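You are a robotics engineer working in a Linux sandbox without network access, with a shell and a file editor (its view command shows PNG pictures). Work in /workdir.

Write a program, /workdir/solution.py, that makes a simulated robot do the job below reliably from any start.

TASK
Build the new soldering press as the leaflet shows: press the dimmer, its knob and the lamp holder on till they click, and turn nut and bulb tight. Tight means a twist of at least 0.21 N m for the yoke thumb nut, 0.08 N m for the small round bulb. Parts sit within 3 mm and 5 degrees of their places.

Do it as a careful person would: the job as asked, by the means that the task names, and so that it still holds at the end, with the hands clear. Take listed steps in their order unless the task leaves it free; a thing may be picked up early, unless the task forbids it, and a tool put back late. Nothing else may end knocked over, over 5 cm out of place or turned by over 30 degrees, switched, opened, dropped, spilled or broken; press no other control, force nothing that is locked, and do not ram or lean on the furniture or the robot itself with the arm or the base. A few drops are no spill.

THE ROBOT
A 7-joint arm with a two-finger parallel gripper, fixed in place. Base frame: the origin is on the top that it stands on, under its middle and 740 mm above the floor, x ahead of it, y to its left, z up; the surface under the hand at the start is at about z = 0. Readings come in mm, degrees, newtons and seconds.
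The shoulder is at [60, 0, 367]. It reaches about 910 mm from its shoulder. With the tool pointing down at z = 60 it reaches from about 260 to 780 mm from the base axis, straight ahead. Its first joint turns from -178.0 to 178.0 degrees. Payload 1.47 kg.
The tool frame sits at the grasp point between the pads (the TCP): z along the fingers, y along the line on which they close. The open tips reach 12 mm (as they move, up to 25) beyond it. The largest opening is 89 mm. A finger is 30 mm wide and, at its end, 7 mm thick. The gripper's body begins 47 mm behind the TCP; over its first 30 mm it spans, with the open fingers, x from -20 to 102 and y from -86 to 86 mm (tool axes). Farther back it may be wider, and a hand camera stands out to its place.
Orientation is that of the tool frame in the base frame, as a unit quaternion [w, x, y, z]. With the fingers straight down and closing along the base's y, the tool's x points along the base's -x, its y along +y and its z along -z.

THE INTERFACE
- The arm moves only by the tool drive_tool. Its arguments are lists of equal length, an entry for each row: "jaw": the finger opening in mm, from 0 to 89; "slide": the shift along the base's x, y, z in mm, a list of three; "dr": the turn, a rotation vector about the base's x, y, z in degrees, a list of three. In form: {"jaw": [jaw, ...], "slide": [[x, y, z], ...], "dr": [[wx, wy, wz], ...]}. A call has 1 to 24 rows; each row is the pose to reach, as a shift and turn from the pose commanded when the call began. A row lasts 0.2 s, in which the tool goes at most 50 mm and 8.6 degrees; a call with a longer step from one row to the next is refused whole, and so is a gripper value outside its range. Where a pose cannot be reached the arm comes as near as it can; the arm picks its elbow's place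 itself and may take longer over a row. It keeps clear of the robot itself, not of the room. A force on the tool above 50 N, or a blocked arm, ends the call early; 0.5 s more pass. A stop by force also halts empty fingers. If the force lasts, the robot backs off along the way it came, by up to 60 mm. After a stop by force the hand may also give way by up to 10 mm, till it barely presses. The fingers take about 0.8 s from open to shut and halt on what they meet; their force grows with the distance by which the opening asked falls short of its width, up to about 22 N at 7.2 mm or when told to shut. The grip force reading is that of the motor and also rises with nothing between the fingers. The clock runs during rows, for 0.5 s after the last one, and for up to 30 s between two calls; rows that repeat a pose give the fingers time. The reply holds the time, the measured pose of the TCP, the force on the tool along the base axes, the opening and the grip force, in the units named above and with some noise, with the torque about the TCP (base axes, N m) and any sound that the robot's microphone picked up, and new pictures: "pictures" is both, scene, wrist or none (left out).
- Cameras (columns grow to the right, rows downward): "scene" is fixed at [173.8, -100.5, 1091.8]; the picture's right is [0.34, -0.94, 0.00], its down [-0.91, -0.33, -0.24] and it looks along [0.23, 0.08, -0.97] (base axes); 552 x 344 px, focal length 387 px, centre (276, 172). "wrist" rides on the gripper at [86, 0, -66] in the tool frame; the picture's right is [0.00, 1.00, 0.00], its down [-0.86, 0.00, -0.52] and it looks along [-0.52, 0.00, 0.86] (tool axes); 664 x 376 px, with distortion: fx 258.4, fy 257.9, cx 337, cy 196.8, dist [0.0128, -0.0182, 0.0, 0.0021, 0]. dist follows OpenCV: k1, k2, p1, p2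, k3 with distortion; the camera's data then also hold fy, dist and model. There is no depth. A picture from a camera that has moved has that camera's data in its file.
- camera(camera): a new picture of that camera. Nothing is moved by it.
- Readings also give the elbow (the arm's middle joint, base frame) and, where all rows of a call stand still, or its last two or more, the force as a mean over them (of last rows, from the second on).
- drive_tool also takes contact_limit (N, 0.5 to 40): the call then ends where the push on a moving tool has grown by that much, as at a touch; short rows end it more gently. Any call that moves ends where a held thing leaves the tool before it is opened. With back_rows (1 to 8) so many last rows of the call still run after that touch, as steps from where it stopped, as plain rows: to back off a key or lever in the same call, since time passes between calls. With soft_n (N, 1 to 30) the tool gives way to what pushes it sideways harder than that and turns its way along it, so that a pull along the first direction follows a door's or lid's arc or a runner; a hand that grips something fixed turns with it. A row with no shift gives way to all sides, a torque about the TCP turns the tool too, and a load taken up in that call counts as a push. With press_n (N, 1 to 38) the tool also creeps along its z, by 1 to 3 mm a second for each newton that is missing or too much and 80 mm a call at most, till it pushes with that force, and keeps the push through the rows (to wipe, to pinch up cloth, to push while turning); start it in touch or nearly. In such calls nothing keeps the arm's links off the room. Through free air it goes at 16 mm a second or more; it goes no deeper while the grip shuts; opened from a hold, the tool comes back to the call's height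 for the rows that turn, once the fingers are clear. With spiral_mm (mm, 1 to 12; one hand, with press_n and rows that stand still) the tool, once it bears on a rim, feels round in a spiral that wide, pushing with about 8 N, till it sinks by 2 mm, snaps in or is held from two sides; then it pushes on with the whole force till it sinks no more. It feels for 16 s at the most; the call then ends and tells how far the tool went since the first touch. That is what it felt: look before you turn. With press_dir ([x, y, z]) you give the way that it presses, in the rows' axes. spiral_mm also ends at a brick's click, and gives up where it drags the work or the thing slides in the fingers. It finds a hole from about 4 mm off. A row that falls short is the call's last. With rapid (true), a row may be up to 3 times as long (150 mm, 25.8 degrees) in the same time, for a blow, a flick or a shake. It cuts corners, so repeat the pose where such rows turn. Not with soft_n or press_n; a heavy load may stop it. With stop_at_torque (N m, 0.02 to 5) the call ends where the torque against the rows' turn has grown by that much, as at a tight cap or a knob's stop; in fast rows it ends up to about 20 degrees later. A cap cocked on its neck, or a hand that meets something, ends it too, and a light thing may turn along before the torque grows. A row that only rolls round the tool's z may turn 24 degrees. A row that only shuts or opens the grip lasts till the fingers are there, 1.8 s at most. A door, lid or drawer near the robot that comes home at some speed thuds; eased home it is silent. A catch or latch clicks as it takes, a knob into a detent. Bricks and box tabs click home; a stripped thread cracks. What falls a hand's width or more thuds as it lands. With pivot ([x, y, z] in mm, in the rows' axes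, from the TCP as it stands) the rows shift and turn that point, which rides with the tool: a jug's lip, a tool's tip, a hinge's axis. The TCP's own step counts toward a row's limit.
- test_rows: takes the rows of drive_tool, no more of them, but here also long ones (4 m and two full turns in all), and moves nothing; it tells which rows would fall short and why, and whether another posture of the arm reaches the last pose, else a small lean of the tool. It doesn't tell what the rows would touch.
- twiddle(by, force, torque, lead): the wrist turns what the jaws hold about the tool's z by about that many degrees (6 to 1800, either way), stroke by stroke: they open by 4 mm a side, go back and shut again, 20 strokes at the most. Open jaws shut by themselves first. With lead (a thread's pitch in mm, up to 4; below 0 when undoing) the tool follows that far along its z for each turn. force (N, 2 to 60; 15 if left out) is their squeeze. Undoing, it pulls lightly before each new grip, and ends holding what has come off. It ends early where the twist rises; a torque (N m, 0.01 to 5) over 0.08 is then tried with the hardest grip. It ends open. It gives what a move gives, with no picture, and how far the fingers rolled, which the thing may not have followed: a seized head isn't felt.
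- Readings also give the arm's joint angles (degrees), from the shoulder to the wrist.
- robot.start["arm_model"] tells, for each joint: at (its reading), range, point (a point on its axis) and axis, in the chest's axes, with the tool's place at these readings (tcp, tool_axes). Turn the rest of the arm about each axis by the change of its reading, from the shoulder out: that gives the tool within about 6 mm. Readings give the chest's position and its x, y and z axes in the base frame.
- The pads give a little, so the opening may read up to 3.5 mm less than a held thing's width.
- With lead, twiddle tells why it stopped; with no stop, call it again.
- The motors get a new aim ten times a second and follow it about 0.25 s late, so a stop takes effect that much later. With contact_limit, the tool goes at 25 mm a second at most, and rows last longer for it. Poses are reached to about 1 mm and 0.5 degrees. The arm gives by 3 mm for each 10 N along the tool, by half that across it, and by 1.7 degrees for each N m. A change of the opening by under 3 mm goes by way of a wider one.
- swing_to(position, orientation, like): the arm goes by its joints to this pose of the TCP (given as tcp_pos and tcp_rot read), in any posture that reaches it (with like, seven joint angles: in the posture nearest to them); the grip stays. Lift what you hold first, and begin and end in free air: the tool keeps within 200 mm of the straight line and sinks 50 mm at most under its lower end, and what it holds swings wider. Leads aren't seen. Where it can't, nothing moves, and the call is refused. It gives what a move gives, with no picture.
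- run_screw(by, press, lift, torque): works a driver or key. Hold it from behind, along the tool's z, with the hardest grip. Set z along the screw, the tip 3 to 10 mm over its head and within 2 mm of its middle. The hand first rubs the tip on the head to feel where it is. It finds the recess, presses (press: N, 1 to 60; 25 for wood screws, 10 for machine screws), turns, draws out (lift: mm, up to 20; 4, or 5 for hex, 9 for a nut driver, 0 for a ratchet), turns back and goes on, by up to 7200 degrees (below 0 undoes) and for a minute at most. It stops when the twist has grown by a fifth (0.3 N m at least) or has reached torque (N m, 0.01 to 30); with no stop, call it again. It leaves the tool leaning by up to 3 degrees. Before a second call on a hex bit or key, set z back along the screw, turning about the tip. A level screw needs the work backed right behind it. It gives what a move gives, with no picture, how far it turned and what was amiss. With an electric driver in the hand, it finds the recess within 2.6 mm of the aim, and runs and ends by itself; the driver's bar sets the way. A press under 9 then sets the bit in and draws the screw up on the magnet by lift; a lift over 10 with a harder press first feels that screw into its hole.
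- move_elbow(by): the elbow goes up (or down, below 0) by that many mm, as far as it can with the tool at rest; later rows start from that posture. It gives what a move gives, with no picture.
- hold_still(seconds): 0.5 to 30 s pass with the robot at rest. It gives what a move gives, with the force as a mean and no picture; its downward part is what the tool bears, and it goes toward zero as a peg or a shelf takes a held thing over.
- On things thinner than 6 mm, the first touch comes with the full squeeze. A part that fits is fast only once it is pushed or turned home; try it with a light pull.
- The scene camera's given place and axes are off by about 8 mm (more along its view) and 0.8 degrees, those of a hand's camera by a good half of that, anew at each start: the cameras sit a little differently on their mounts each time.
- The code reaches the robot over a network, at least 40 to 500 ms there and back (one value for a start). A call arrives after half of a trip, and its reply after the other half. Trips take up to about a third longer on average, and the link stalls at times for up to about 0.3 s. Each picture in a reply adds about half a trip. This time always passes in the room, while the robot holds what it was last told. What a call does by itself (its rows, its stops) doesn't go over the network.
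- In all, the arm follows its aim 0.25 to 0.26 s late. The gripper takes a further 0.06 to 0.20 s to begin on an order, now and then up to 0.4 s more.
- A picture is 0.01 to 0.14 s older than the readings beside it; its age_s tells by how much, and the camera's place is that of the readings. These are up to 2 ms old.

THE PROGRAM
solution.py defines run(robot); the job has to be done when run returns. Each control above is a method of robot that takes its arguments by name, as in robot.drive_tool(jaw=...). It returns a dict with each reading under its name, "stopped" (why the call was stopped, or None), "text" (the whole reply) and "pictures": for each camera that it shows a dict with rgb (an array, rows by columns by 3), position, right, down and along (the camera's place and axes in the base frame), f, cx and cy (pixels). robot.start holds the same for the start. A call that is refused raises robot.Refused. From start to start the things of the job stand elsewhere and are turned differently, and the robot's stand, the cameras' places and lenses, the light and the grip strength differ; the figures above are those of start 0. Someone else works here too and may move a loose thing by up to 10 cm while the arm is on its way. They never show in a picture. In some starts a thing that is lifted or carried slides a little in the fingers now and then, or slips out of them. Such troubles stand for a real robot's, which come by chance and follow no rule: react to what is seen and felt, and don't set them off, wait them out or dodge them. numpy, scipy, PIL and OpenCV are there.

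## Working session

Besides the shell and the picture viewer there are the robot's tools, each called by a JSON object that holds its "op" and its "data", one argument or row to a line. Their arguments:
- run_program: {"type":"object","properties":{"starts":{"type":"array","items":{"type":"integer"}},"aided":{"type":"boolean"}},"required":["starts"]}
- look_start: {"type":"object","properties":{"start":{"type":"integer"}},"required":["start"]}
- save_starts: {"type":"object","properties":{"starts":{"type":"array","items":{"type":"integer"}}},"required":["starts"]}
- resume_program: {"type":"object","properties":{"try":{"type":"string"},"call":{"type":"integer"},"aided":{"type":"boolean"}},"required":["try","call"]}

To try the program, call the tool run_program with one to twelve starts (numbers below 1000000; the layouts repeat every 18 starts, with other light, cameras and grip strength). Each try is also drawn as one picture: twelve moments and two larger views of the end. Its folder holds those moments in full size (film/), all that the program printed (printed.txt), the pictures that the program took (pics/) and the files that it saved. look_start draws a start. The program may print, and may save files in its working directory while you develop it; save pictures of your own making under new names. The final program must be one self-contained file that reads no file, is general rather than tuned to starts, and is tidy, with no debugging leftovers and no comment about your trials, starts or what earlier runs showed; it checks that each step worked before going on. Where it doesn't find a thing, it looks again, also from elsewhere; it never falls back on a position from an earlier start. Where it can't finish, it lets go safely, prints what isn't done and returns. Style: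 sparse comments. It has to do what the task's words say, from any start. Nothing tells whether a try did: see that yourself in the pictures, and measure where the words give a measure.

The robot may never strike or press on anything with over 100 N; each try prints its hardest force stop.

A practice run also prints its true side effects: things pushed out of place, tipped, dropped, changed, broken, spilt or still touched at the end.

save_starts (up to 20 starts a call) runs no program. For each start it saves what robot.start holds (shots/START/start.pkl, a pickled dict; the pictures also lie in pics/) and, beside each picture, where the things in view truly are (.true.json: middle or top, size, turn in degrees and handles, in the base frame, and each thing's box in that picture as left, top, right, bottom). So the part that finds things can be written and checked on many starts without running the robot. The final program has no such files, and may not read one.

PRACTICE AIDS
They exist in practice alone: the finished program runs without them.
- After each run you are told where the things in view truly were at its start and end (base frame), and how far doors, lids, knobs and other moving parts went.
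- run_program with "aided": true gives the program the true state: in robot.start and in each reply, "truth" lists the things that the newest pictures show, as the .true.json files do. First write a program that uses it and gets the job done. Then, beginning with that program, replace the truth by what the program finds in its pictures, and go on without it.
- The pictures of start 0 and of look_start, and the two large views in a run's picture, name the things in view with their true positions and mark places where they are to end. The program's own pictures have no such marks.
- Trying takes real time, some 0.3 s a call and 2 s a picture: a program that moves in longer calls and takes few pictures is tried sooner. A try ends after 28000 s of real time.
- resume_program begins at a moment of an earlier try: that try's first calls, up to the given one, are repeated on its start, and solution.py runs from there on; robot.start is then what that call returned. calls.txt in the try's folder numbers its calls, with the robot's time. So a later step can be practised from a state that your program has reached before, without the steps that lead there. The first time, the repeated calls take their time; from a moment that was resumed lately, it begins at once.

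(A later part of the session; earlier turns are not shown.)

```bash
cd /workdir && cat src/40_kinematics.py src/45_fitting.py src/47_search.py
```

```text
# ---------------------------------------------------------------- the arm's shape

SHOULDER = np.array([60.0, 0, 367])
LINKS = {2: (52.5, 0, 293), 3: (-77.5, 0, 342.5), 5: (-76, 0, 246.8)}
JOINT_LOW = np.array([-170, -110, -170, 32, -170, -88, -168.0])
JOINT_HIGH = np.array([170, 112, 170, 176, 170, 170, 168.0])
ROBOT = [block((-140, 140), (-132, 220), (66, 102)), post(115, (0, 70)), post(70, (100, 430), 60, 0),
         post(45, (100, 1400), -102, 170)]
CAMERA = frame(Y, unit([-0.856, 0, -0.517]), unit([-0.517, 0, 0.856]), (86, 0, -66))


def chain(q):
    """Joint frames, joint places and tool poses for rows of joint angles."""
    q = np.radians(np.atleast_2d(q))
    n = len(q)
    R, p = np.tile(np.eye(3), (n, 1, 1)), np.tile(SHOULDER, (n, 1))
    frames, places = [], []
    for i in range(7):
        a, b = (2, 0) if i % 2 else (0, 1)
        c, s = np.cos(q[:, i, None]), np.sin(q[:, i, None])
        R, old = R.copy(), R
        R[:, :, a] = c * old[:, :, a] + s * old[:, :, b]
        R[:, :, b] = c * old[:, :, b] - s * old[:, :, a]
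        frames.append(R)
        places.append(p)
        if i in LINKS:
            p = p + R @ np.array(LINKS[i], float)
    tool = np.tile(np.eye(4), (n, 1, 1))
    tool[:, :3, :3], tool[:, :3, 3] = R * [-1, -1, 1], p
    return frames, places, tool


def first_guess(T):
    z = T[:, :3, 2]
    w = T[:, :3, 3] - 246.8 * z - SHOULDER
    out = unit(w * [1, 1, 0])
    side = np.cross(Z, out)
    x6 = unit(np.cross(side, z))
    w = w + 76 * x6
    a, b = 297.7, 351.2
    d = np.clip(np.linalg.norm(w, axis=1), 100, 640)
    bend = np.arccos((d * d - a * a - b * b) / (2 * a * b))
    lean = np.arctan2((w * out).sum(1), w[:, 2]) - np.arctan2(b * np.sin(bend), a + b * np.cos(bend))
    q = np.zeros((len(T), 7))
    q[:, 0] = np.degrees(np.arctan2(out[:, 1], out[:, 0]))
    q[:, 1] = np.degrees(lean) - 10.2
    q[:, 3] = np.degrees(bend) + 22.9
    q[:, 5] = np.degrees(np.arctan2((z * out).sum(1), z[:, 2])) % 360 - q[:, 1] - q[:, 3]
    x7 = -T[:, :3, 0]
    q[:, 6] = np.degrees(np.arctan2((x7 * np.cross(z, x6)).sum(1), (x7 * x6).sum(1)))
    return q


def solve(T, seed=None, rounds=16):
    """Joint angles with the elbow up for each pose, and how much room is left to the joints' limits."""
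    T = np.asarray(T).reshape(-1, 4, 4)
    q = first_guess(T) if seed is None else np.broadcast_to(seed, (len(T), 7)).copy()
    for k in range(rounds + 1):
        frames, places, tool = chain(q)
        e = np.hstack([(T[:, :3, 3] - tool[:, :3, 3]) / 300,
                       0.5 * np.cross(tool[:, :3, :3], T[:, :3, :3], axis=1).sum(2)])
        if k == rounds:
            break
        axes = np.stack([R[:, :, 1 if i % 2 else 2] for i, R in enumerate(frames)], 1)
        arms = tool[:, None, :3, 3] - np.stack(places, 1)
        J = np.concatenate([np.cross(axes, arms) / 300, axes], 2)
        pull = -np.radians(q) * [0, 0, 0.4, 0, 0.12, 0, 0] * (k < rounds - 4)
        rest = e - np.einsum('nij,ni->nj', J, pull)
        step = pull + (J @ np.linalg.solve(J.transpose(0, 2, 1) @ J + 4e-4 * np.eye(6), rest[..., None]))[..., 0]
        q = q + np.degrees(step) / np.maximum(1, np.abs(step).max(1, keepdims=True) / 0.4)
    room = np.minimum(q - JOINT_LOW, JOINT_HIGH - q).min(1)
    facing = (tool[:, :3, :3] * T[:, :3, :3]).sum((1, 2)) > 2.9
    return q, np.where((np.abs(e).max(1) < 0.004) & facing, room, -99.0)


def tip_reach(opening):
    return np.interp(opening, [0, 10, 20, 35, 50, 70, 89], [24.8, 25.3, 25.3, 24.7, 22.9, 18.8, 12.4])


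def balls(xs, ys, zs, r):
    return [(x, y, z, r) for x in xs for y in ys for z in zs]


def hand_balls(opening):
    """Spheres that fill the fingers and the hand, in tool axes."""
    y, z = opening / 2, tip_reach(opening)
    finger = (balls((-12, -6, 0, 6, 12), [y + 3.5], (z - 3.2, z - 9, z - 15), 3.7)
              + balls((-15, 15), (y + 1, y + 6), [z - 0.5], 0.5)
              + balls((-10, 0, 10), [y + 6.5], (z - 22, z - 30, z - 38), 7)
              + balls((-7, 7), [y + 13], [z - 50], 11)
              + balls((-4, 4), [y + 21], [z - 67], 13)
              + balls([0], [np.interp(opening, [0, 89], [43, 74])], [np.interp(opening, [0, 89], [-58, -80])], 14))
    finger = np.array(finger)
    body = (balls((-10, 10), (-36, -18, 0, 18, 36), [-61], 15)
            + balls([0], (-24, 0, 24), [-84], 28) + balls([0], (-18, 18), [-115], 34)
            + balls([0], [0], (-150, -180), 46) + balls([0], (-42, 42), [-172], 14)
            + balls([-44], (-8, 8), (-95, -112, -130), 15)
            + [(90, 0, -78, 23), (66, 0, -104, 11), (48, 0, -118, 12)])
    return np.vstack([finger, finger * [1, -1, 1, 1], body])


def arm_balls(q):
    """Spheres along the forearm and the wrist, for rows of joint angles."""
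    frames, places, _ = chain(q)
    spots = [(3, (0, 0, 0), 62), (3, (-60, 0, 50), 56), (3, (-77, 0, 110), 52), (3, (-77, 0, 160), 52),
             (4, (0, 0, -130), 58), (4, (0, 0, -70), 66), (4, (0, 45, 0), 46), (4, (0, -45, 0), 46),
             (5, (0, 0, 0), 50), (5, (-76, 0, 0), 50), (5, (-76, 0, 45), 46), (5, (-38, 0, 20), 48)]
    return np.stack([np.column_stack([places[j] + frames[j] @ np.array(p, float), np.full(len(places[j]), r)])
                     for j, p, r in spots], 1)


def placed(T, spheres):
    """The spheres as seen from outside, for each of the poses."""
    T = np.asarray(T).reshape(-1, 4, 4)
    centres = spheres[:, :3] @ T[:, :3, :3].transpose(0, 2, 1) + T[:, None, :3, 3]
    return np.concatenate([centres, np.broadcast_to(spheres[:, 3:], centres.shape[:2] + (1,))], 2)


def clearance(spheres, blocks):
    """Least distance of each set of spheres from the blocks: (pose, half sizes, round or not)."""
    best = np.full(len(spheres), 60.0)
    if not len(spheres):
        return best
    flat = spheres.reshape(-1, 4).astype(np.float32)
    owner = np.repeat(np.arange(len(spheres)), spheres.shape[1])
    low, high = (flat[:, :3] - flat[:, 3:] - 25).T.copy(), (flat[:, :3] + flat[:, 3:] + 25).T.copy()
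    for T, half, is_round in blocks:
        span = np.abs(T[:3, :3]) @ half
        a, b = T[:3, 3] - span, T[:3, 3] + span
        near = np.flatnonzero((low[2] < b[2]) & (low[0] < b[0]) & (high[0] > a[0])
                              & (low[1] < b[1]) & (high[1] > a[1]))
        if not len(near):
            continue
        d = np.abs((flat[near, :3] - T[:3, 3]) @ T[:3, :3])
        d = np.column_stack([np.hypot(d[:, 0], d[:, 1]), d[:, 2]]) - half[1:] if is_round else d - half
        dist = np.linalg.norm(np.maximum(d, 0), axis=1) + np.minimum(d.max(1), 0) - flat[near, 3]
        np.minimum.at(best, owner[near], dist)
    return best


def camera_pose(target, direction, distance, roll=0.0):
    """Tool pose whose camera sees the target in the middle; at roll 0 the picture's top is away from the robot."""
    along = unit(direction)
    out = unit((np.asarray(target) - SHOULDER) * [1, 1, 0])
    right = unit(np.cross(along, apply(turn(Z, roll), out)))
    return frame(right, np.cross(along, right), along, target - distance * along) @ inv(CAMERA)


# ---------------------------------------------------------------- fitting shapes to pictures

def finger_blocks(opening):
    y, z = opening / 2, tip_reach(opening)
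    one = [((-16.5, 16.5), (y - 0.6, y + 8), (z - 18, z + 1.2)), ((-17, 17), (y - 0.6, y + 15), (z - 45, z - 15)),
           ((-20, 20), (y - 1, y + 26), (z - 60, z - 38)), ((-20, 20), (y - 6, y + 44), (z - 100, z - 54))]
    return [block(x, sorted(side * np.array(ys)), zs) for x, ys, zs in one for side in (-1, 1)]


def likeness(rgb, colour):
    """How well pixels match a colour, from 0 to 1, whatever the shade or the glare."""
    def hue(c):
        r, g, b = np.moveaxis(np.log(c + 25), -1, 0)
        return (r - g) / 0.085, (b - g) / 0.13, (r + g) / 0.6

    seen = hue(np.asarray(rgb, np.float32))
    misses = [sum((a - b) ** 2 for a, b in zip(seen, hue(np.hypot(colour, glare, dtype=np.float32))))
              for glare in (0, 45, 75)]
    return np.exp(-0.5 * np.min(misses, 0))


class Lens:
    """Corrections to a camera's given place and to its colours."""

    def __init__(self):
        self.mount, self.gain = np.eye(4), np.ones(3, np.float32)


class View:
    def __init__(self, picture, lens, tool=None, opening=89.0):
        self.rgb = picture['rgb']
        self.given = frame(picture['right'], picture['down'], picture['along'], picture['position'])
        self.lens = lens
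        self.focus = np.array([picture['f'], picture.get('fy', picture['f'])])
        self.centre = np.array([picture['cx'], picture['cy']]) - 0.5
        self.dist = picture.get('dist', np.zeros(5))
        self.size = np.array(self.rgb.shape[1::-1])
        self.tool = tool
        self.fingers = [] if tool is None else moved(tool, finger_blocks(opening))
        self.tone = cv2.GaussianBlur(np.sqrt(self.rgb.astype(np.float32) + 6) * 16, (0, 0), 0.6)

    @property
    def camera(self):
        return self.given @ self.lens.mount

    @property
    def eye(self):
        return self.camera[:3, 3]

    def project(self, points):
        p = apply(inv(self.camera), points)
        depth = np.maximum(p[..., 2], 1)
        x, y = np.clip(p[..., 0] / depth, -2, 2), np.clip(p[..., 1] / depth, -2, 2)
        k1, k2, p1, p2, k3 = self.dist
        r2 = x * x + y * y
        s = np.minimum(r2, 2.6)
        g = 1 + s * (k1 + s * (k2 + s * k3))
        bent = np.stack([x * g + 2 * p1 * x * y + p2 * (r2 + 2 * x * x),
                         y * g + 2 * p2 * x * y + p1 * (r2 + 2 * y * y)], -1)
        return self.centre + self.focus * bent

    def inside(self, pixels, margin=3):
        return ((pixels > margin) & (pixels < self.size - 1 - margin)).all(-1)

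    def sample(self, image, pixels):
        return cv2.remap(image, pixels.astype(np.float32), None, cv2.INTER_LINEAR, borderMode=cv2.BORDER_REPLICATE)

    def on_plane(self, pixels, height):
        flat = (np.asarray(pixels, float) - self.centre) / self.focus
        rays = np.concatenate([flat, np.ones(flat.shape[:-1] + (1,))], -1) @ self.camera[:3, :3].T
        return self.eye + rays * (height - self.eye[2]) / np.minimum(rays[..., 2:], -1e-3)

    def open_sight(self, screens):
        """1 where neither the fingers nor the screens are in the picture."""
        mask = np.ones(self.rgb.shape[:2], np.float32)
        for T, half, _ in self.fingers + list(screens):
            corners = apply(T, CORNERS * half)
            ahead = apply(inv(self.camera), corners)[:, 2] > 5
            if ahead.sum() > 2:
                cv2.fillConvexPoly(mask, cv2.convexHull(self.project(corners[ahead]).astype(np.int32)), 0)
        return mask

    def visible(self, shape, T, screens=()):
        points, across, shown = shape.contour(apply(inv(T), self.eye))
        points, across = apply(T, points), across @ T[:3, :3].T
        shown &= self.inside(self.project(points))
        own = moved(T, shape.blocks, -0.25)
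        shown[shown] = ~hidden(points[shown], self.eye, own + self.fingers + list(screens))
        return points[shown], across[shown], shown

    def colours(self, shape, T, screens=()):
        """The colours seen on the shape's upward faces, and those it is painted with."""
        points, normals = apply(T, shape.spots[:, :3]), shape.spots[:, 3:6] @ T[:3, :3].T
        shown = (normals[:, 2] > (0.5 if shape.cover == 1 else -1)) & ((normals * unit(self.eye - points)).sum(1) > 0.35)
        shown &= self.inside(self.project(points))
        shown[shown] = ~hidden((points + normals)[shown], self.eye,
                               moved(T, shape.blocks) + self.fingers + list(screens))
        columns, rows = np.round(self.project(points[shown])).astype(int).T
        return self.rgb[rows, columns] * self.lens.gain, shape.spots[shown, 6:]

    def edges_near(self, points, across, reach):
        """Offsets (px) and strengths of the edges found across each point, and how the offset moves with it."""
        pixels = self.project(points)
        slope = np.stack([self.project(points + 0.1 * e) - pixels for e in np.eye(3)], 2) * 10
        along = unit(np.einsum('nij,nj->ni', slope, np.cross(across, unit(self.eye - points))))
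        normal = along[:, ::-1] * (1, -1)
        offsets = np.arange(-reach - 1.5, reach + 1.6, 0.5)
        track = pixels[:, None] + offsets[:, None] * normal[:, None]
        left, middle, right = (self.sample(self.tone, track + s * along[:, None]) for s in (-1.2, 0, 1.2))
        mean = (left + middle + right) / 3
        step = np.linalg.norm(mean[:, 2:] - mean[:, :-2], axis=2)
        sideways = np.linalg.norm(left - right, axis=2)[:, 1:-1] / 2.4
        a, b, c = step[:, :-2], step[:, 1:-1], step[:, 2:]
        peak = (b >= a) & (b > c)
        where = offsets[2:-2] + 0.25 * (a - c) / np.minimum(a - 2 * b + c, -1e-6) * peak
        clean = np.maximum(b - 2 * sideways[:, 1:-1], 0)
        strength = peak * clean ** 2 / (clean ** 2 + 25) * (0.5 + 0.5 * b / (step.max(1, keepdims=True) + 1e-6))
        return where, strength, np.einsum('ni,nij->nj', normal, slope)


def pulls(where, strength, offset, width):
    """Each point's distance to its likeliest edge, and the trust in it."""
    miss = where - offset[:, None]
    weight = strength * np.exp(-0.5 * (miss / width) ** 2)
    total = weight.sum(1)
    return (weight * miss).sum(1) / (total + 1e-9), weight.max(1) * np.minimum(total / (total + 0.02), 1)


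class Fit:
    def __init__(self, pose, support, count, spread):
        self.pose, self.support, self.count, self.spread = pose, support, count, spread


def fit(shape, start, views, slack, screens=(), axes=np.eye(4), pivot=None, widths=(4, 2, 1, 0.6)):
    """The pose near the start at which the shape's edges lie on the pictures' edges.

    slack holds the expected errors of the start: three shifts and three turns along the given axes.
    """
    pivot = apply(start, shape.creases[:, :3].mean(0)) if pivot is None else pivot
    basis = np.kron(np.eye(2), axes[:3, :3]) * np.multiply(slack, [1, 1, 1] + [np.pi / 180] * 3)
    x, T = np.zeros(6), start
    for width in widths:
        rows, found = [], []
        for view in views:
            points, across, _ = view.visible(shape, T, screens)
            if len(points) > 3:
                where, strength, slope = view.edges_near(points, across, np.ceil(2.2 * width))
                rows.append(np.hstack([slope, np.cross(points - pivot - basis[:3] @ x, slope)]) @ basis)
                found.append((where, strength))
        if not rows:
            return Fit(start, 0.0, 0, np.array(slack, float))
        J, dx = np.vstack(rows), np.zeros(6)
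        where, strength = (np.vstack(column) for column in zip(*found))
        for _ in range(6):
            miss, trust = pulls(where, strength, J @ dx, width)
            W = J.T * trust / (0.6 + 0.35 * width) ** 2
            H = W @ J + np.eye(6)
            dx = dx + np.linalg.solve(H, W @ miss - x - dx)
        x = x + dx
        twist = basis @ x
        T = shift(twist[:3]) @ about(pivot, turn(np.degrees(twist[3:]))) @ start
    trust = pulls(where, strength, J @ dx, 0.8)[1]
    return Fit(T, trust.mean(), len(trust), np.sqrt(np.diag(np.linalg.inv(H))) * slack)


def colour_match(shape, T, views, screens=()):
    seen, painted = (np.vstack(column) for column in zip(*(view.colours(shape, T, screens) for view in views)))
    shares = [(likeness(seen[mine], colour).mean(), np.sqrt(mine.sum())) for colour in np.unique(painted, axis=0)
              for mine in [(painted == colour).all(1)]]
    return np.average([a for a, _ in shares], weights=[b for _, b in shares]) if shares else 0.5


def calibrate(things, views, lens, widths):
    """Fits the camera's mount together with the places of things that stand on the bench."""
    poses = [T for _, T in things]
    slack = np.array([5, 5, 10, 0.015, 0.015, 0.015] + [30, 30, 0.5, 0.2] * len(things))
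    x = np.zeros(len(slack))
    for width in widths:
        rows, found = [], []
        for view in views:
            for k, ((shape, _), T) in enumerate(zip(things, poses)):
                others = sum((moved(P, s.blocks) for (s, _), P in zip(things, poses) if P is not T), [])
                points, across, _ = view.visible(shape, T, others)
                if len(points) > 3:
                    where, strength, slope = view.edges_near(points, across, np.ceil(2.2 * width))
                    R = view.camera[:3, :3]
                    J = np.zeros((len(points), len(slack)))
                    J[:, :6] = -np.hstack([slope @ R, np.cross(points - view.eye, slope) @ R])
                    J[:, 6 + 4 * k:10 + 4 * k] = np.column_stack([slope, np.cross(points - T[:3, 3], slope)[:, 2]])
                    rows.append(J * slack)
                    found.append((where, strength))
        J, dx = np.vstack(rows), np.zeros(len(slack))
        where, strength = (np.vstack(column) for column in zip(*found))
        for _ in range(6):
            miss, trust = pulls(where, strength, J @ dx, width)
            W = J.T * trust / (0.6 + 0.35 * width) ** 2
            dx = dx + np.linalg.solve(W @ J + np.eye(len(slack)), W @ miss - x - dx)
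        x, step = x + dx, dx * slack
        lens.mount = lens.mount @ shift(step[:3]) @ turn(np.degrees(step[3:6]))
        poses = [shift(s[:3]) @ T @ turn(Z, np.degrees(s[3])) for s, T in zip(step[6:].reshape(-1, 4), poses)]
    return poses, pulls(where, strength, J @ dx, 0.8)[1].mean()


# ---------------------------------------------------------------- searching the bench

def thinned(rows, count):
    return rows[np.linspace(0, len(rows) - 1, min(len(rows), count)).astype(int)]


class Chart:
    """The edges and colours that several views show, laid flat at any height over a stretch of the bench."""
    MARGIN = 70

    def __init__(self, views, T, half, cell=2.0, screens=(), rise=4.0):
        self.views, self.T, self.step = views, T, np.array([cell, cell, rise])
        xs, ys = (np.arange(-h, h + 0.1, cell) for h in half)
        self.grid = np.stack(np.broadcast_arrays(xs, ys[:, None], 0.0), -1)
        self.images = [np.dstack([cv2.GaussianBlur(view.tone, (0, 0), 0.4 * cell * view.focus[0] / view.eye[2]),
                                  view.open_sight(screens)]) for view in views]
        self.maps = {}

    def lay(self, level):
        points = apply(self.T, self.grid + level * self.step * Z).astype(np.float32)
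        sums, total = np.zeros(points.shape[:2] + (5,), np.float32), 1e-4
        for view, image in zip(self.views, self.images):
            flat = cv2.remap(image, view.project(points).astype(np.float32), None, cv2.INTER_LINEAR)
            sight = view.eye.astype(np.float32) - points
            weight = cv2.erode(flat[..., 3], None) * (sight[..., 2] ** 2 / (sight * sight).sum(2)) ** 2
            gx, gy = (cv2.Sobel(flat[..., :3], -1, i, 1 - i, scale=1 / 8) for i in (1, 0))
            a, b = (gx * gx - gy * gy).sum(2), 2 * (gx * gy).sum(2)
            size = np.hypot(a, b) + 40
            rgb = np.maximum((flat[..., :3] / 16) ** 2 - 6, 0) * view.lens.gain
            sums += np.dstack([a / size, b / size, rgb]) * weight[..., None]
            total = total + weight
        self.maps[level, 'rgb'] = sums[..., 2:] / total[..., None]
        for k in (0, 1):
            self.maps[level, k] = np.pad(sums[..., k] / (total + 0.15), self.MARGIN)

    def map(self, level, key):
        """Edges by twice their bearing (key 0 and 1), or the likeness to a colour."""
        if (level, 'rgb') not in self.maps:
            self.lay(level)
        if (level, key) not in self.maps:
            self.maps[level, key] = np.pad(likeness(self.maps[level, 'rgb'], key), self.MARGIN)
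        return self.maps[level, key]

    def search(self, shape, rest, yaws, count=4, apart=12.0):
        """The poses in which the shape, seen from above, fits best."""
        h, w = self.grid.shape[:2]
        best, which = np.full((h, w), -1, np.float32), np.zeros((h, w))
        eye = apply(inv(rest), 1e5 * Z)
        points, across, shown = shape.contour(eye)
        shown[shown] = ~hidden(points[shown], eye, moved(np.eye(4), shape.blocks, -0.25))
        edges = thinned(np.hstack([points, across])[shown], 120)
        spots = shape.spots[shape.spots[:, 3:6] @ rest[2, :3] > 0.5]
        spots = thinned(spots[~hidden(spots[:, :3] + spots[:, 3:6], eye, shape.blocks)], 24)
        for yaw in yaws:
            T = turn(Z, yaw) @ rest
            normals = edges[:, 3:] @ T[:3, :3].T
            twice = 2 * np.arctan2(normals[:, 1], normals[:, 0])
            keys = [0] * len(edges) + [1] * len(edges) + [tuple(colour) for colour in spots[:, 6:]]
            shares = np.concatenate([np.cos(twice) / len(edges), np.sin(twice) / len(edges),
                                     np.full(len(spots), 0.5 / max(len(spots), 1))])
            cells = np.round(apply(T, np.vstack([edges[:, :3], edges[:, :3], spots[:, :3]])) / self.step).astype(int)
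            score = np.zeros((h, w), np.float32)
            for (i, j, level), key, share in zip(cells + (self.MARGIN, self.MARGIN, 0), keys, shares):
                cv2.scaleAdd(self.map(level, key)[j:j + h, i:i + w], share, score, score)
            which[score > best] = yaw
            np.maximum(best, score, best)
        found = []
        for _ in range(count):
            j, i = np.unravel_index(best.argmax(), best.shape)
            found.append((best[j, i], self.T @ shift(self.grid[j, i]) @ turn(Z, which[j, i]) @ rest))
            cv2.circle(best, (int(i), int(j)), int(apart / self.step[0]), -1, -1)
        return found
```

```bash
cd /workdir && cat src/50_arm.py src/55_watch.py
```

```text
# ---------------------------------------------------------------- moving

class Trouble(Exception):
    pass


class Dropped(Trouble):
    pass


def tool_pose(reading):
    w, x, y, z = reading['tcp_rot']
    T = shift(reading['tcp_pos'])
    T[:3, :3] = Rotation.from_quat([x, y, z, w]).as_matrix()
    return T


def room_for(T, q, blocks, hand):
    return np.minimum(clearance(placed(T, hand), blocks), clearance(arm_balls(q), blocks))


def spaced(path, step, angle=8.0):
    """Rows along a dense path, none longer than the given step."""
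    rows, last = [], path[0]
    for T, after in zip(path[1:], path[2:] + [None]):
        if after is None or np.any(np.array(gap(last, after)) > (step, angle)):
            rows += line(last, T, step, angle)
            last = T
    return rows


class Arm:
    def __init__(self, robot):
        self.robot = robot
        self.reading = robot.start
        self.jaw = 89.0
        self.clicks = 0  # snap joints heard to take, less those heard to come off
        self.resume()

    @property
    def tool(self):
        return tool_pose(self.reading)

    @property
    def joints(self):
        return np.array(self.reading['joint angles'])

    @property
    def opening(self):
        return self.reading['opening']

    @property
    def force(self):
        return np.array(self.reading.get('mean force') or self.reading['ft_force'])

    def resume(self):
        """Takes the measured pose for the commanded one; later readings refine that."""
        self.aim, self.readings = shift(-self.give()) @ self.tool, 1

    def give(self):
        """How far the present force pushes the tool from its commanded place."""
        force, z = self.force, self.tool[:3, 2]
        return 0.15 * (force + z * (force @ z)) * (np.linalg.norm(force) > 3)

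    def call(self, name, **arguments):
        try:
            reply = getattr(self.robot, name)(**arguments)
        except self.robot.Refused as refusal:
            raise Trouble(f'{name} was refused: {refusal}')
        heard = reply.get('heard') or ''
        self.clicks += heard.count('snap') - heard.count('pop')
        if 'tcp_pos' in reply:
            self.reading = reply
        return reply

    def rows(self, poses, jaw=None, **options):
        """Runs through the poses; tells whether the last one was reached without a stop."""
        self.jaw = self.jaw if jaw is None else float(np.clip(jaw, 0, 89))
        poses = list(poses)
        while poses:
            some, poses = poses[:24], poses[24:]
            self.call('drive_tool', jaw=[self.jaw] * len(some),
                      slide=[(T[:3, 3] - self.aim[:3, 3]).tolist() for T in some],
                      dr=[rotvec(T @ inv(self.aim)).tolist() for T in some], **options)
            stop = self.reading['stopped']
            if stop and 'line' in stop:
                path = sum((line(a, b, 0.1, 0.2) for a, b in zip([self.aim] + some, some)), [self.aim])
                self.aim = min(path, key=lambda T: sum(gap(T, self.tool)))
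            elif stop and 'measured' in stop:
                self.aim = self.tool
            elif stop or 'press_n' in options or 'soft_n' in options:
                self.resume()
            else:
                self.aim = some[-1]
            if stop:
                return False
        if not options and np.linalg.norm(self.force) < 2.5 and gap(self.aim, self.tool)[0] < 8:
            self.readings = min(self.readings + 1, 4)
            self.aim = blend(self.aim, self.tool, 1 / self.readings)
        return True

    def straight(self, goal, step=30.0, **options):
        return self.rows(line(self.aim, goal, step, 8), **options)

    def raise_by(self, height, **options):
        return self.straight(shift(height * Z) @ self.aim, **options)

    def touch(self, goal, limit, step=5.0):
        """Goes straight to the goal unless something is met; tells whether it got there."""
        return self.rows(line(self.aim, goal, step, 2), contact_limit=limit)

    def settle(self, goal, tolerance, point=(0, 0, 0)):
        """Nudges the tool till this point of it is where the goal pose has it."""
        for _ in range(7):
            miss = apply(goal, point) - apply(self.tool, point)
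            if np.hypot(*miss[:2]) < tolerance and abs(miss[2]) < 1.5:
                break
            if not self.rows([shift(0.7 * miss) @ self.aim], contact_limit=5):
                break

    def set_jaw(self, jaw):
        self.rows([self.aim], jaw)

    def swing(self, T, q):
        x, y, z, w = Rotation.from_matrix(T[:3, :3]).as_quat()
        self.call('swing_to', position=T[:3, 3].tolist(), orientation=[w, x, y, z], like=q.tolist())
        self.resume()
        return not self.reading['stopped']

    def route(self, goal, q_goal, blocks, hand):
        """Up, across by the joints and down again, as low as is clear of the blocks."""
        start, q_start = self.aim, self.joints
        ends = np.minimum(room_for([start, goal], [q_start, q_goal], blocks, hand), 14) - 2.5
        lowest = min(start[2, 3], goal[2, 3])

        def legs(T, q, height):
            rise = max(0, height - T[2, 3])
            inward = unit((SHOULDER - T[:3, 3]) * [1, 1, 0])
            ways = [(-T[:3, 2], 0), (2 * Z + inward, 0), (2 * Z - inward, 0), (Z, 20), (Z + inward, 0), (Z, 40)]
            for way, lean in [(Z, 0)] + ways * int(rise > 0):
                end = shift(unit(way) * rise / max(unit(way)[2], 0.5)) @ about(T[:3, 3], turn(np.cross(Z, inward), lean))
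                leg = [T] + line(T, end @ T, 12)
                q_leg, room = solve(leg, q)
                if room.min() > min(room[0], 0) - 1.5:
                    yield leg, q_leg, room_for(leg, q_leg, blocks, hand)

        def wanted(path):
            run = np.cumsum([0] + [np.dot(gap(a, b), (1, 2)) for a, b in zip(path, path[1:])])
            return [np.minimum(end + 0.08 * np.maximum(way - 80, 0), 18) for end, way in zip(ends, (run, run[-1] - run))]

        for height in lowest + np.array([0, 40, 80, 120, 160, 200, 250, 300, 360, 430]):
            ups = [leg for leg in legs(start, q_start, height) if leg[2].min() > min(ends[0], 4)]
            downs = [leg for leg in legs(goal, q_goal, height) if leg[2].min() > min(ends[1], 4)]
            for (up, q_up, room_up), (down, q_down, room_down) in product(ups[:2], downs[:2]):
                n = int(np.abs(q_down[-1] - q_up[-1]).max() / 1.5 + gap(up[-1], down[-1])[0] / 25) + 2
                q_mid = np.linspace(q_up[-1], q_down[-1], n)
                across = [up[-1]] + list(chain(q_mid[1:-1])[2]) + [down[-1]]
                room = np.concatenate([room_up, room_for(across, q_mid, blocks, hand), room_down[::-1]])
                if np.all(room >= np.minimum(*wanted(up + across + down[::-1]))):
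                    return up, across, q_mid, down[::-1]
        raise Trouble('no clear way')

    def travel(self, goal, q_goal, blocks, hand):
        for _ in range(3):
            up, across, q_mid, down = self.route(goal, q_goal, blocks, hand)
            if np.abs(q_mid[-1] - q_mid[0]).max() < 22:
                done = self.rows(spaced(up, 35) + spaced(across, 40) + spaced(down, 35))
            else:
                done = gap(up[0], up[-1])[0] < 1 or self.rows(spaced(up, 35))
                for k in swings(across):
                    done = done and self.swing(across[k], q_mid[k])
                done = done and self.rows(spaced([self.aim] + down, 35))
            if not done:
                raise Trouble(f'stopped on the way: {self.reading["stopped"]}')
            distance, angle = gap(self.tool, goal)
            if distance < 5 and angle < 2:
                return
            self.resume()
        raise Trouble('the arm falls short')


def swings(path):
    """Where to halt along a path by the joints, so that each piece is nearly straight and does not sag."""
    p = np.array(path)[:, :3, 3]
    bulge = np.linalg.norm(p - np.linspace(p[0], p[-1], len(p)), axis=1).max()
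    if len(p) < 5 or (bulge < 120 and p[:, 2].min() > min(p[0, 2], p[-1, 2]) - 30):
        return [len(p) - 1]
    half = len(p) // 2
    return swings(path[:half + 1]) + [half + k for k in swings(path[half:])]
# ---------------------------------------------------------------- looking

TABLE = block((-2000, 2000), (-2000, 2000), (-100, 0))
UNSEEN = block((-2000, 2000), (-2000, 2000), (0, 280))
FOUND = 0.6
FINE = (3, 1.5, 0.8, 0.6)


def in_place(T, place, distance, tilt):
    return np.linalg.norm(T[:3, 3] - place[:3, 3]) < distance and angle_between(T[:3, 2], place[:3, 2]) < tilt


def yellow_spots(view, count=3):
    xs, ys = np.arange(0, 900, 4.0), np.arange(-700, 700, 4.0)
    grid = np.stack(np.broadcast_arrays(xs, ys[:, None], PLATE), -1)
    pixels = view.project(grid)
    r, g, b = np.moveaxis(view.sample(view.rgb, pixels).astype(np.float32) + 4, 2, 0)
    yellow = cv2.blur(np.clip(np.log(g * g / (r * b)), 0, 0.8) * (r > g) * (g > 50) * view.inside(pixels), (35, 35))
    for _ in range(count):
        j, i = np.unravel_index(yellow.argmax(), yellow.shape)
        yield grid[j, i] * (1, 1, 0)
        cv2.circle(yellow, (int(i), int(j)), 40, 0, -1)


def neighbours(base):
    """Keep-out zones round the work place: the wall, the other kits and their leaflets."""
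    zones = [block((-1200, 1200), (460, 600), (0, 1500)), block((-1200, -350), (-110, 240), (0, 50)),
             block((490, 900), (-45, 115), (0, 60))]
    for x in ((-900, -370), (385, 900)):
        zones += moved(shift(0, 248, 0) @ turn(X, 61.6), [block(x, (0, 310), (-90, 0))])
    return moved(base, zones)


class Watcher(Arm):
    """Knows where things are."""

    def __init__(self, robot):
        super().__init__(robot)
        self.lens = Lens()
        self.parts = kit()
        self.base, self.stand = Thing('base', base_shape()), Thing('stand', stand_shape())
        self.rack, self.leaflet = Thing('rack', rack_shape()), Thing('leaflet', leaflet_shape())
        self.things = {thing.name: thing for thing in
                       [self.base, self.stand, self.rack, self.leaflet] + list(self.parts.values())}
        self.zones = [UNSEEN]
        self.held = self.grasp = None
        self.width = 0.0

    def call(self, name, **arguments):
        reply = super().call(name, **arguments)
        if self.held and (self.opening < self.width - 7 or 'left the tool' in (reply['stopped'] or '')):
            part, self.held = self.held, None
            part.put(None)
            part.lost_at = self.tool[:3, 3]
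            self.resume()
            raise Dropped(f'the {part.name} slipped out of the fingers')
        return reply

    def seat(self, step):
        return self.things[step.parent].pose @ step.seat

    def screens(self, *without):
        return ROBOT + [b for thing in self.things.values() if thing not in without for b in thing.blocks]

    def obstacles(self, *without):
        return [TABLE] + self.zones + self.screens(self.held, *without)

    def hand(self):
        spheres = hand_balls(self.opening)
        if self.held:
            spheres = np.vstack([spheres, placed(inv(self.grasp), self.held.shape.balls)[0]])
        return spheres

    def go(self, T, q=None):
        self.travel(T, solve(T)[0][0] if q is None else q, self.obstacles(), self.hand())

    def snap(self):
        if self.held:
            self.held.put(self.tool @ inv(self.grasp))
        return View(self.call('camera', camera='wrist')['pictures']['wrist'], self.lens, self.tool, self.opening)

    def look(self, point, distance, lean=0.0, earlier=(), subject=None, size=15.0):
        """A picture of the point, if any place allows it, from another side than the earlier pictures."""
        sights = [-Z] + [np.sin(np.radians(a)) * compass(b) - np.cos(np.radians(a)) * Z
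                         for a in (12, 24, 36, 48, 60) for b in range(0, 360, 30)]
        marks = point + size * np.array([(0, 0, 0.3), (1, 0, 0), (-1, 0, 0), (0, 1, 0), (0, -1, 0)])
        screens, tools, costs = self.screens(subject, self.held), [], []
        for sight, far in product(sights, (1, 1.2, 1.5)):
            cost = (abs(angle_between(sight, -Z) - lean) / 15 + 4 * (far - 1)
                    + 6 * hidden(marks, point - sight * distance * far, screens).mean()
                    + sum(max(0, 50 - angle_between(sight, point - view.eye)) / 10 for view in earlier))
            for roll in (0, 35, -35, 70, -70):
                tools.append(camera_pose(point, sight, distance * far, roll))
                costs.append(cost + abs(roll) / 70)
        order = [i for i in np.argsort(costs) if tools[i][2, 2] < -0.25]
        for some in np.array_split(order, 4):
            T = np.array(tools)[some]
            q, room = solve(T)
            fine = (room > 5) & (room_for(T, q, self.obstacles(), self.hand()) > 14)
            effort = np.array(costs)[some] + np.abs(q - self.joints).max(1) / 60
            for i in [i for i in np.argsort(effort) if fine[i]][:3]:
                try:
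                    self.go(T[i], q[i])
                except Trouble:
                    if self.reading['stopped']:
                        raise
                    continue
                return [self.snap()]
        return []

    def find_base(self):
        self.raise_by(max(0, 420 - self.aim[2, 3]))
        for spot in yellow_spots(View(self.robot.start['pictures']['scene'], Lens())):
            views = []
            for lean in (0, 20):
                views += self.look(spot, 450, lean, views)
                if views:
                    chart = Chart(views, shift(spot), (200, 200), 2.5)
                    score, T = chart.search(self.base.shape, np.eye(4), range(0, 360, 3))[0]
                    if score > 0.5:
                        self.base.pose = T
                        return views
        raise Trouble('the base is not to be seen')

    def overview(self, lean=0):
        spots = ((-230, -150), (-230, 130), (30, 150), (290, 250), (290, -60), (30, -190))
        return sum((self.look(apply(self.base.pose, (x, y, 0)), 440, lean, subject=self.base) for x, y in spots), [])

    def calibrate(self, views, widths):
        known = [thing for thing in (self.base, self.stand, self.rack) if thing.local is not None]
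        poses, _ = calibrate([(thing.shape, thing.pose) for thing in known], views, self.lens, widths)
        for thing, T in zip(known, poses):
            thing.pose = shift(0, 0, -T[2, 3]) @ T
        seen = np.vstack([view.colours(self.base.shape, self.base.pose)[0] for view in views])
        self.lens.gain = (self.lens.gain * YELLOW / np.median(seen, 0)).astype(np.float32)

    def find_furniture(self, thing, views, middle, half, yaws, rise=4.0, shape=None):
        shape = shape or thing.shape
        chart = Chart(views, self.base.pose @ shift(*middle, 0), half, 3.0 if rise < 5 else 5.0, ROBOT, rise)
        fits = [fit(shape, T, views, (8, 8, 0.01, 0.01, 0.01, 3), self.screens(thing, *self.parts.values()))
                for _, T in chart.search(shape, np.eye(4), yaws, 3, 25)]
        best = max(fits, key=lambda f: f.support)
        if best.support > 0.33:
            thing.pose = best.pose
        return best.support > 0.33

    def find_stand(self, views):
        loaded = stand_shape()
        for name, place in STAND_PLACES.items():
            if 'rod' not in name and self.parts[name].parent in (None, self.stand):
                loaded.add(self.parts[name].shape, shift(place))
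        return self.find_furniture(self.stand, views, (-230, 50), (250, 290), range(-45, 46, 3), shape=loaded)

    def survey(self):
        views = self.find_base()
        for lean in (0, 18):
            views += self.overview(lean)
            self.calibrate(views, (8, 6, 4, 3, 2, 1))
            self.find_furniture(self.rack, views, (250, 60), (250, 300), range(0, 360, 3))
            if (self.find_furniture(self.leaflet, views, (0, 330), (400, 330), np.arange(-21, 22, 1.5), 268 / 12)
                    and self.find_stand(views)):
                break
        else:
            raise Trouble('the stand or the leaflet is not to be seen')
        for name, place in STAND_PLACES.items():
            self.parts[name].put(self.stand.pose @ shift(place), self.stand)
        self.calibrate(views, (2, 1))
        self.find_parts([part for part in self.parts.values() if part.local is None], views)
        self.zones = neighbours(self.base.pose)
        close = []
        for lean in (35, 35, 10):
            close += self.look(apply(self.base.pose, (0, -20, 35)), 200, lean, close, self.base)
        self.calibrate(views + close, (3, 2, 1, 0.7, 0.7))
        return views + close

    def find_again(self, thing):
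        """Looks for the base, the stand or the rack round its last place."""
        views = []
        for lean in (0, 22):
            views += self.look(thing.pose[:3, 3], 450, lean, views, thing)
        if thing is self.stand:
            return self.find_stand(views)
        middle = apply(inv(self.base.pose), thing.pose[:3, 3])[:2]
        return self.find_furniture(thing, views, middle, (260, 260), range(0, 360, 3))

    def refit(self, thing, views):
        """Follows small shifts of a thing; tells whether the pictures leave no doubt that it has stayed."""
        slack = (1.5, 1.5, 0.1, 0.05, 0.05, 0.5) if thing is self.base else (0.5, 0.5, 0.3, 0.3, 0.3, 1)
        found = fit(thing.shape, thing.pose, views, slack, self.screens(thing), pivot=thing.pose[:3, 3], widths=FINE)
        note('refit', thing.name, '%.2f n %d' % (found.support, found.count), (inv(thing.pose) @ found.pose)[:3, 3], rotvec(inv(thing.pose) @ found.pose))
        if found.support > 0.3 and found.count > 25:
            thing.pose = found.pose
        return found.support > 0.3 or found.count < 100

    def haunts(self, part):
        """Holes, pegs and seats that may hold the part, with the heights at which it can rest there."""
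        step, found = STEPS[part.name], []
        if part.name in STAND_PLACES:
            depth = {'iron': 100, 'rod': 32}.get(part.name.split()[-1], 12)
            found.append((self.stand.pose @ shift(STAND_PLACES[part.name]), [depth, 0]))
        if part.name in RACK_PLACES and self.rack.local is not None:
            found += [(self.rack.pose @ turn(Z, yaw) @ shift(RACK_PLACES[part.name]), [25, 0]) for yaw in (0, 180)]
        if step.parent == 'base' or self.things[step.parent].parent not in (None, self.stand):
            found.append((self.seat(step), step.rims + [0]))
        return found

    def sunk(self, part, T):
        """How far the part, at this pose, has to go up to be out of such a place."""
        depths = [heights[0] - H[2, 3] for place, heights in self.haunts(part) for H in [inv(place) @ T]
                  if np.hypot(*H[:2, 3]) < 6 and H[2, 3] > -6 and H[2, 2] > 0.975]
        return max([0] + depths)

    def judge(self, part, T, views, slack=(4, 4, 2, 3, 3, 8), widths=FINE):
        """The part fitted from this start, with a score for how well edges and colours agree."""
        screens = self.screens(part)
        found = fit(part.shape, T, views, slack, screens, widths=widths)
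        likely = found.support * min(1, found.count / 50) + 0.5 * colour_match(part.shape, found.pose, views, screens)
        found.score = likely / part.shape.cover
        if not self.sunk(part, found.pose):
            overlap = -clearance(placed(found.pose, part.shape.balls), screens + [TABLE])[0]
            found.score -= 0.05 * np.clip(overlap - 3, 0, 10)
        return found

    def find_parts(self, parts, views, middle=None, half=(400, 400), fallen=False):
        """Searches the views for the parts; those that are not there are forgotten."""
        area = self.base.pose.copy()
        area[:3, 3] = apply(area, (50, 40, 0)) if middle is None else middle * (1, 1, 0)
        tall = ROBOT + self.leaflet.blocks + self.base.blocks[-2:]
        chart = Chart(views, area, half, 2.0 if max(half) > 200 else 1.5, tall)
        starts = {}
        for part in parts:
            step = np.degrees(12 / np.linalg.norm(np.diff(part.shape.bounds, axis=0)))
            rests = part.rests if fallen or part.name in RACK_PLACES else part.rests[:1]
            hits = [hit for rest in rests for floor in (0, PLATE, 30)[:3 if fallen else 1]
                    for hit in chart.search(part.shape, shift(floor * Z) @ rest, part.yaws(rest, step), 3)]
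            starts[part] = [T for _, T in sorted(hits, key=lambda hit: -hit[0])[:12 if fallen else 7]]
            if fallen or part.name in RACK_PLACES:
                starts[part] += [T @ shift(h * Z) for T, heights in self.haunts(part) for h in heights]
            part.put(None)
        for _ in range(min(2, len(parts))):
            for part in parts:
                best = max((self.judge(part, T, views) for T in starts[part]), key=lambda f: f.score)
                part.put(best.pose if best.score > FOUND else None)
                part.score = best.score
        note('found', *['%s %.2f' % (p.name, p.score) for p in parts])

    def look_at(self, part, lean, earlier):
        size = np.diff(part.shape.bounds, axis=0)[0]
        return self.look(part.middle, 150 + 0.7 * size.max(), lean, earlier, part, size.min() / 2)

    def close_up(self, part):
        """Two near pictures of the part, which is fitted anew if it is there."""
        views = []
        for lean in (40, 40) if part.middle[2] > 80 else (15, 35):
            views += self.look_at(part, lean, views)
        starts = [part.pose] + [shift(6 * d) @ part.pose for d in (X, -X, Y, -Y)]
        best = max((self.judge(part, T, views) for T in starts), key=lambda f: f.score)
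        note('close', part.name, len(views), 'score %.2f support %.2f n %d' % (best.score, best.support, best.count), gap(best.pose, part.pose), best.pose[2, 2:])
        if best.score < FOUND:
            return None
        part.pose = part.levelled(best.pose)
        return views

    def locate(self, part):
        """Finds the part: where it was last seen, then round that place, then all over the bench."""
        for attempt in range(6):
            if part.local is not None:
                views = self.close_up(part)
                if not views and part.parent is self.stand and self.find_again(self.stand):
                    views = self.close_up(part)
                if views:
                    return views
                part.lost_at = part.middle
                part.put(None)
            if part.lost_at is not None and attempt < 2:
                views = []
                for lean in (0, 25, 25):
                    views += self.look(part.lost_at * (1, 1, 0), 360, lean, views)
                self.find_parts([part], views, part.lost_at, (170, 170), fallen=True)
            else:
                self.find_parts([part], self.overview(14 * (attempt % 3)), fallen=True)
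            part.lost_at = None
        raise Trouble(f'the {part.name} is not to be seen')
```

```bash
cd /workdir && cat src/60_grasp.py src/65_handle.py
```

```text
# ---------------------------------------------------------------- choosing grasps

PAD, SLACK, BACK, HOVER = 34.0, 11.0, 45.0, 14.0


def open_and_shut(width):
    """The hand's spheres round a part of this width; all but the fingers' get a margin."""
    spheres = np.vstack([hand_balls(width + SLACK), hand_balls(width)])
    spheres[:, 3] += np.interp(spheres[:, 2], (-60, -10), (4, 0))
    return np.unique(spheres, axis=0)


class Grasps:
    """Tool poses in the part's frame, with the widths that they close on and how poorly they hold."""

    def __init__(self, poses, widths, costs):
        self.poses, self.widths, self.costs = np.array(poses), np.array(widths), np.array(costs)

    @classmethod
    def on(cls, part):
        found = []
        weight = np.average(part.shape.balls[:, :3], 0, part.shape.balls[:, 3] ** 3)
        for axis, width, centre, half in part.grips:
            across, tip, half = np.cross(Z, axis), tip_reach(width), np.array(half, float)
            face = centre + np.array([(a, a, b) for a, b in product(np.linspace(-1, 1, 11), repeat=2)]) * half
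            along = np.eye(3)[half.argmax()] * half.max()
            anchors = centre + np.outer((-0.55, 0, 0.55) if half.max() > 21 else [0], along)
            hand = hand_balls(width + SLACK)
            hand = np.vstack([hand - (0, 0, back, 0) for back in (0, 15, 30)])
            for pitch, side in product(range(-170, 181, 10), (1, -1) if part.turns == 1 else [1]):
                z = np.sin(np.radians(pitch)) * across - np.cos(np.radians(pitch)) * Z
                for anchor, bite in product(anchors, (-6, -2, 1, 4, 8, 13, 19)):
                    G = frame(np.cross(side * axis, z), side * axis, z, anchor - z * (tip - bite))
                    p = apply(inv(G), face)
                    p = p[(np.abs(p[:, 0]) < 15) & (p[:, 2] < tip) & (p[:, 2] > tip - PAD)]
                    if len(p) > 10 and tip - p[:, 2].min() > 6:
                        lever = np.linalg.norm(np.cross(apply(G, p.mean(0)) - weight, Z))
                        cost = (8 / (np.linalg.norm(p[:, ::2].std(0)) + 2) + max(0, 13 - tip + p[:, 2].min()) / 4
                                + abs(p[:, 0].mean()) / 8 + lever / 25)
                        if clearance(placed(G, hand), part.shape.blocks)[0] > 2.5:
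                            found.append((G, width, cost))
        return cls(*zip(*found))


def strain(T, hand, blocks, rise):
    """What speaks against these tool poses, for a part that comes or goes straight up and a hand that
    comes or goes along its fingers."""
    cost = (np.degrees(np.arccos(np.clip(-T[:, 2, 2], -1, 1))) / 40) ** 2 + 4 * np.abs(T[:, 2, 1])
    live = np.flatnonzero((T[:, 2, 2] < 0.05) & (np.abs(T[:, 2, 1]) < 0.55))
    least = np.full(len(T), 60.0)
    stations = [(0, 0), (rise, 0), (0, BACK), (0, 15)] + [(up, 0) for up in np.arange(18, rise - 5, 18)]
    for up, back in stations:
        P = shift(up * Z) @ T[live] @ shift(-back * Z)
        least[live] = np.minimum(least[live], clearance(placed(P, hand), blocks))
        live = live[least[live] > 1.2]
    seed, spare = None, np.full(len(T), 99.0)
    for up, back in stations[:3]:
        if len(live):
            q, room = solve(shift(up * Z) @ T[live] @ shift(-back * Z), seed, 12 if seed is None else 7)
            spare[live] = np.minimum(spare[live], room)
            fine = (room > 2) & (clearance(arm_balls(q), blocks) > 10)
            live, seed = live[fine], q[fine]
    total = np.full(len(T), np.inf)
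    if len(live):
        cost[live] += 2 * (solve(shift((rise + 70) * Z) @ T[live], seed, 8)[1] < 0)
    total[live] = (cost + 2.5 * np.exp(-least / 4) + 1.5 * np.exp(-spare / 10))[live]
    return total


def rate(poses, grasps, blocks, rise, wanted=True):
    """The strain for each pose of the part with each grasp."""
    costs = np.full((len(poses), len(grasps.poses)), np.inf)
    for width in np.unique(grasps.widths):
        some = np.flatnonzero((grasps.widths == width) & wanted)
        T = (np.array(poses)[:, None] @ grasps.poses[some]).reshape(-1, 4, 4)
        costs[:, some] = strain(T, open_and_shut(width), blocks, rise).reshape(len(poses), -1)
    return costs


def ways_round(part, T):
    """The poses that look the same as this one; a round part that lies is taken from its sides only."""
    poses = T @ part.spins
    return poses if part.turns else poses[np.abs(poses[:, 2, 0]) < 0.55]


Hold = namedtuple('Hold', 'pose grasp width')


class Planner(Watcher):
    """Chooses how to take a part, and whether to set it down on the way for another grasp."""

    def __init__(self, robot):
        super().__init__(robot)
        self.grasps = {}

    def grasps_on(self, part):
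        if part.shape not in self.grasps:
            self.grasps[part.shape] = Grasps.on(part)
        return self.grasps[part.shape]

    def lift(self, part):
        """How far the part has to go straight up to come free."""
        return max(20, self.sunk(part, part.pose) + 10)

    def rate_seat(self, step, grasps, wanted=True):
        """For each grasp the least strain at the seat, and the part's pose when it is let go."""
        part, seat = self.parts[step.part], self.seat(step)
        blocks = self.obstacles(part)
        best, where = np.full(len(grasps.poses), np.inf), np.zeros((len(grasps.poses), 4, 4))
        entry = seat @ shift(step.rims[0] * Z)
        eyes = ((shift(HOVER * Z) @ entry @ part.spins)[:, None] @ grasps.poses @ CAMERA)[..., :3, 3]
        blind = hidden(eyes.reshape(-1, 3), entry[:3, 3] + Z, moved(np.eye(4), self.base.blocks[-2:-1], 5))
        blind = 1.5 * blind.reshape(eyes.shape[:2])
        for drop in (0, 15, 30, 50, 75, 110) if step.slides else [0]:
            poses = seat @ shift(drop * Z) @ part.spins
            costs = rate(poses, grasps, blocks, step.rims[0] - drop + HOVER, wanted & (best > drop / 8 + 1.5))
            costs += drop / 8 + blind
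            better = costs.min(0) < best
            best[better], where[better] = costs.min(0)[better], poses[costs.argmin(0)[better]]
        return best, where

    def free_spot(self, part):
        grid = np.array([(x, y, 0) for x in range(-300, 301, 15) for y in range(-300, 216, 15)], float)
        spots = apply(self.base.pose, grid)
        probes = np.column_stack([spots + 12 * Z, np.full(len(spots), 60.0)])[:, None]
        tall = probes + (0, 0, 90, 30)
        blocks = self.zones + self.screens(part)
        room = np.minimum(clearance(probes, blocks), 25) + 0.5 * np.minimum(clearance(tall, blocks), 25)
        seam = np.abs(grid[:, 1] + 110) < 30
        reach = np.abs(np.linalg.norm(spots - SHOULDER * (1, 1, 0), axis=1) - 400)
        return spots[(room - 0.15 * reach - 10 * seam).argmax()]

    def stages(self, part, grasps, wanted=True):
        """Ways to set the part down on free bench: the poses that look alike, and their strains."""
        spot, blocks, found = shift(self.free_spot(part)), self.obstacles(part), []
        for rest in part.rests[:3 if part.turns else 2]:
            for yaw in part.yaws(rest, 45):
                poses = ways_round(part, spot @ turn(Z, yaw) @ rest)
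                found.append((poses, rate(poses, grasps, blocks, 20, wanted) + 3 + 3 * (rest[2, 2] < 0.99)))
        return found

    def plan(self, step):
        """How to take the part, and where to set it down first if that grasp does not do for its seat."""
        part = self.parts[step.part]
        grasps, poses = self.grasps_on(part), ways_round(part, part.pose)
        slant = np.degrees(np.arccos(np.clip(-grasps.poses[:, 2, 2], -1, 1)))
        for most in (15, 65, 181):
            taking = rate(poses, grasps, self.obstacles(part), self.lift(part), slant < most) + grasps.costs
            ahead = self.rate_seat(step, grasps, np.isfinite(taking.min(0)))[0]
            if (taking + ahead).min() < 4 + most / 16:
                break
        stage = [None] * len(ahead)
        if (taking + ahead).min() > 11:
            ahead, stages = self.rate_seat(step, grasps)[0], self.stages(part, grasps)
            for _ in range(2):
                rest_costs = [(costs + grasps.costs + ahead).min() for _, costs in stages]
                for (places, costs), onward in zip(stages, rest_costs):
                    for g in np.flatnonzero(costs.min(0) + onward < ahead):
                        ahead[g], stage[g] = costs[:, g].min() + onward, places[costs[:, g].argmin()]
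        k, g = np.unravel_index((taking + ahead).argmin(), taking.shape)
        if not np.isfinite(taking[k, g] + ahead[g]):
            raise Trouble(f'no grasp fits the {part.name}')
        note('plan', part.name, 'slant %.0f hold %.1f take %.1f ahead %.1f' % (slant[g], grasps.costs[g], taking[k, g] - grasps.costs[g], ahead[g]), 'stage' if stage[g] is not None else '', grasps.poses[g][:3, 3])
        return Hold(poses[k], grasps.poses[g], grasps.widths[g]), stage[g]
# ---------------------------------------------------------------- taking and letting go

def centred(H, grasp):
    """The part's pose in the tool's frame, once the fingers have pushed it to their middle."""
    at = apply(H @ grasp, 15 * Z)
    return shift(0, -at[1], 0) @ about(at, swing_onto(H[:3, :3] @ grasp[:3, 1], Y)) @ H


class Handler(Planner):
    def reach(self, part, views, hold):
        """Brings the open fingers round the part, after a last look at it."""
        T, grasp, self.width = hold
        self.set_jaw(hold.width + SLACK)
        self.go(T @ grasp @ shift(-BACK * Z))
        view = self.snap()
        near, both = (self.judge(part, T, some, (2, 2, 1, 1, 1, 3), FINE[1:]) for some in ([view], views + [view]))
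        note('before', part.name, 'score %.2f support %.2f n %d' % (near.score, near.support, near.count), gap(near.pose, T), gap(both.pose, T))
        if near.score < 0.45 and near.count > 25:
            raise Trouble(f'the {part.name} is no longer there')
        part.pose = T = part.levelled(both.pose) if T[2, 2] > 0.995 else both.pose
        self.straight(T @ grasp @ shift(-(BACK - 5) * Z))
        if not self.touch(T @ grasp, 6):
            self.back_off()
            raise Trouble(f'the fingers met something at the {part.name}')
        self.settle(T @ grasp, 0.6)

    def shut(self, part):
        self.set_jaw(0)
        note('closed', self.opening, self.width, self.reading['grasp_force'], self.force)
        if not self.width - 5 < self.opening < self.width + 2.5:
            self.width = max(self.width, self.opening)
            self.let_go()
            raise Trouble(f'the {part.name} is not between the fingers')

    def take(self, part, views, hold):
        self.reach(part, views, hold)
        self.shut(part)
        lift = self.lift(part)
        self.held, self.grasp = part, inv(centred(inv(self.tool) @ part.pose, hold.grasp))
        self.check_grasp(self.snap(), slides=False)
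        top = self.aim[2, 3] + lift
        for _ in range(3):
            if self.touch(shift((top - self.aim[2, 3]) * Z) @ self.aim, 12):
                return
        self.let_go()
        raise Trouble(f'the {part.name} does not come free')

    def check_grasp(self, view, slides=True):
        """Fits the held part to a picture, also for the case that it has slid or turned between the pads."""
        part, tool = self.held, view.tool
        start, pad = tool @ inv(self.grasp), apply(tool, 15 * Z)

        def fitted(T, play):
            return fit(part.shape, T, [view], (play, 0.15, play, 0.1, play, 0.2), self.screens(part), tool, pad, FINE)

        best = steady = fitted(start, 0.3)
        if slides:
            best = max((fitted(shift(-fall * Z) @ about(pad, turn(tool[:3, 1], angle)) @ start, 2.0)
                        for fall, angle in product((0, 4, 8, 12), (-12, -6, 0, 6, 12))), key=lambda f: f.support)
        note('in hand', part.name, 'n %d' % steady.count, *[x for f in (steady, best) for d in [inv(tool) @ f.pose @ inv(start) @ tool] for x in ('%.2f' % f.support, apply(d, 15 * Z) - 15 * Z, rotvec(d)[1])])
        if best.support < max(1.25 * steady.support + 0.04, 0.3 * part.shape.cover):
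            best = steady
        self.grasp = inv(best.pose) @ tool
        part.put(best.pose)

    def back_off(self):
        self.straight(self.aim @ shift(-BACK * Z), 10)

    def let_go(self):
        if self.held:
            self.held.put(self.tool @ inv(self.grasp))
        self.held = None
        self.set_jaw(self.width + SLACK)
        self.back_off()

    def set_down(self, place):
        self.go(shift(20 * Z) @ place @ self.grasp)
        self.check_grasp(self.snap())
        self.straight(shift(10 * Z) @ place @ self.grasp)
        self.touch(shift(-6 * Z) @ place @ self.grasp, 3, 1.5)
        self.let_go()

    def put_aside(self):
        """Sets the held part down on free bench, as it is held if none of its steady poses can be reached."""
        part = self.held
        stages = self.stages(part, Grasps([self.grasp], [self.width], [0]))
        poses, costs = min(stages, key=lambda stage: stage[1].min())
        if np.isfinite(costs.min()):
            return self.set_down(poses[costs.argmin()])
        T = self.tool.copy()
        T[:3, 3] = self.free_spot(part)
        lowest = placed(T, self.hand())[0]
        self.go(shift((20 - (lowest[:, 2] - lowest[:, 3]).min()) * Z) @ T)
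        self.touch(shift(-30 * Z) @ self.aim, 3, 1.5)
        self.let_go()
```

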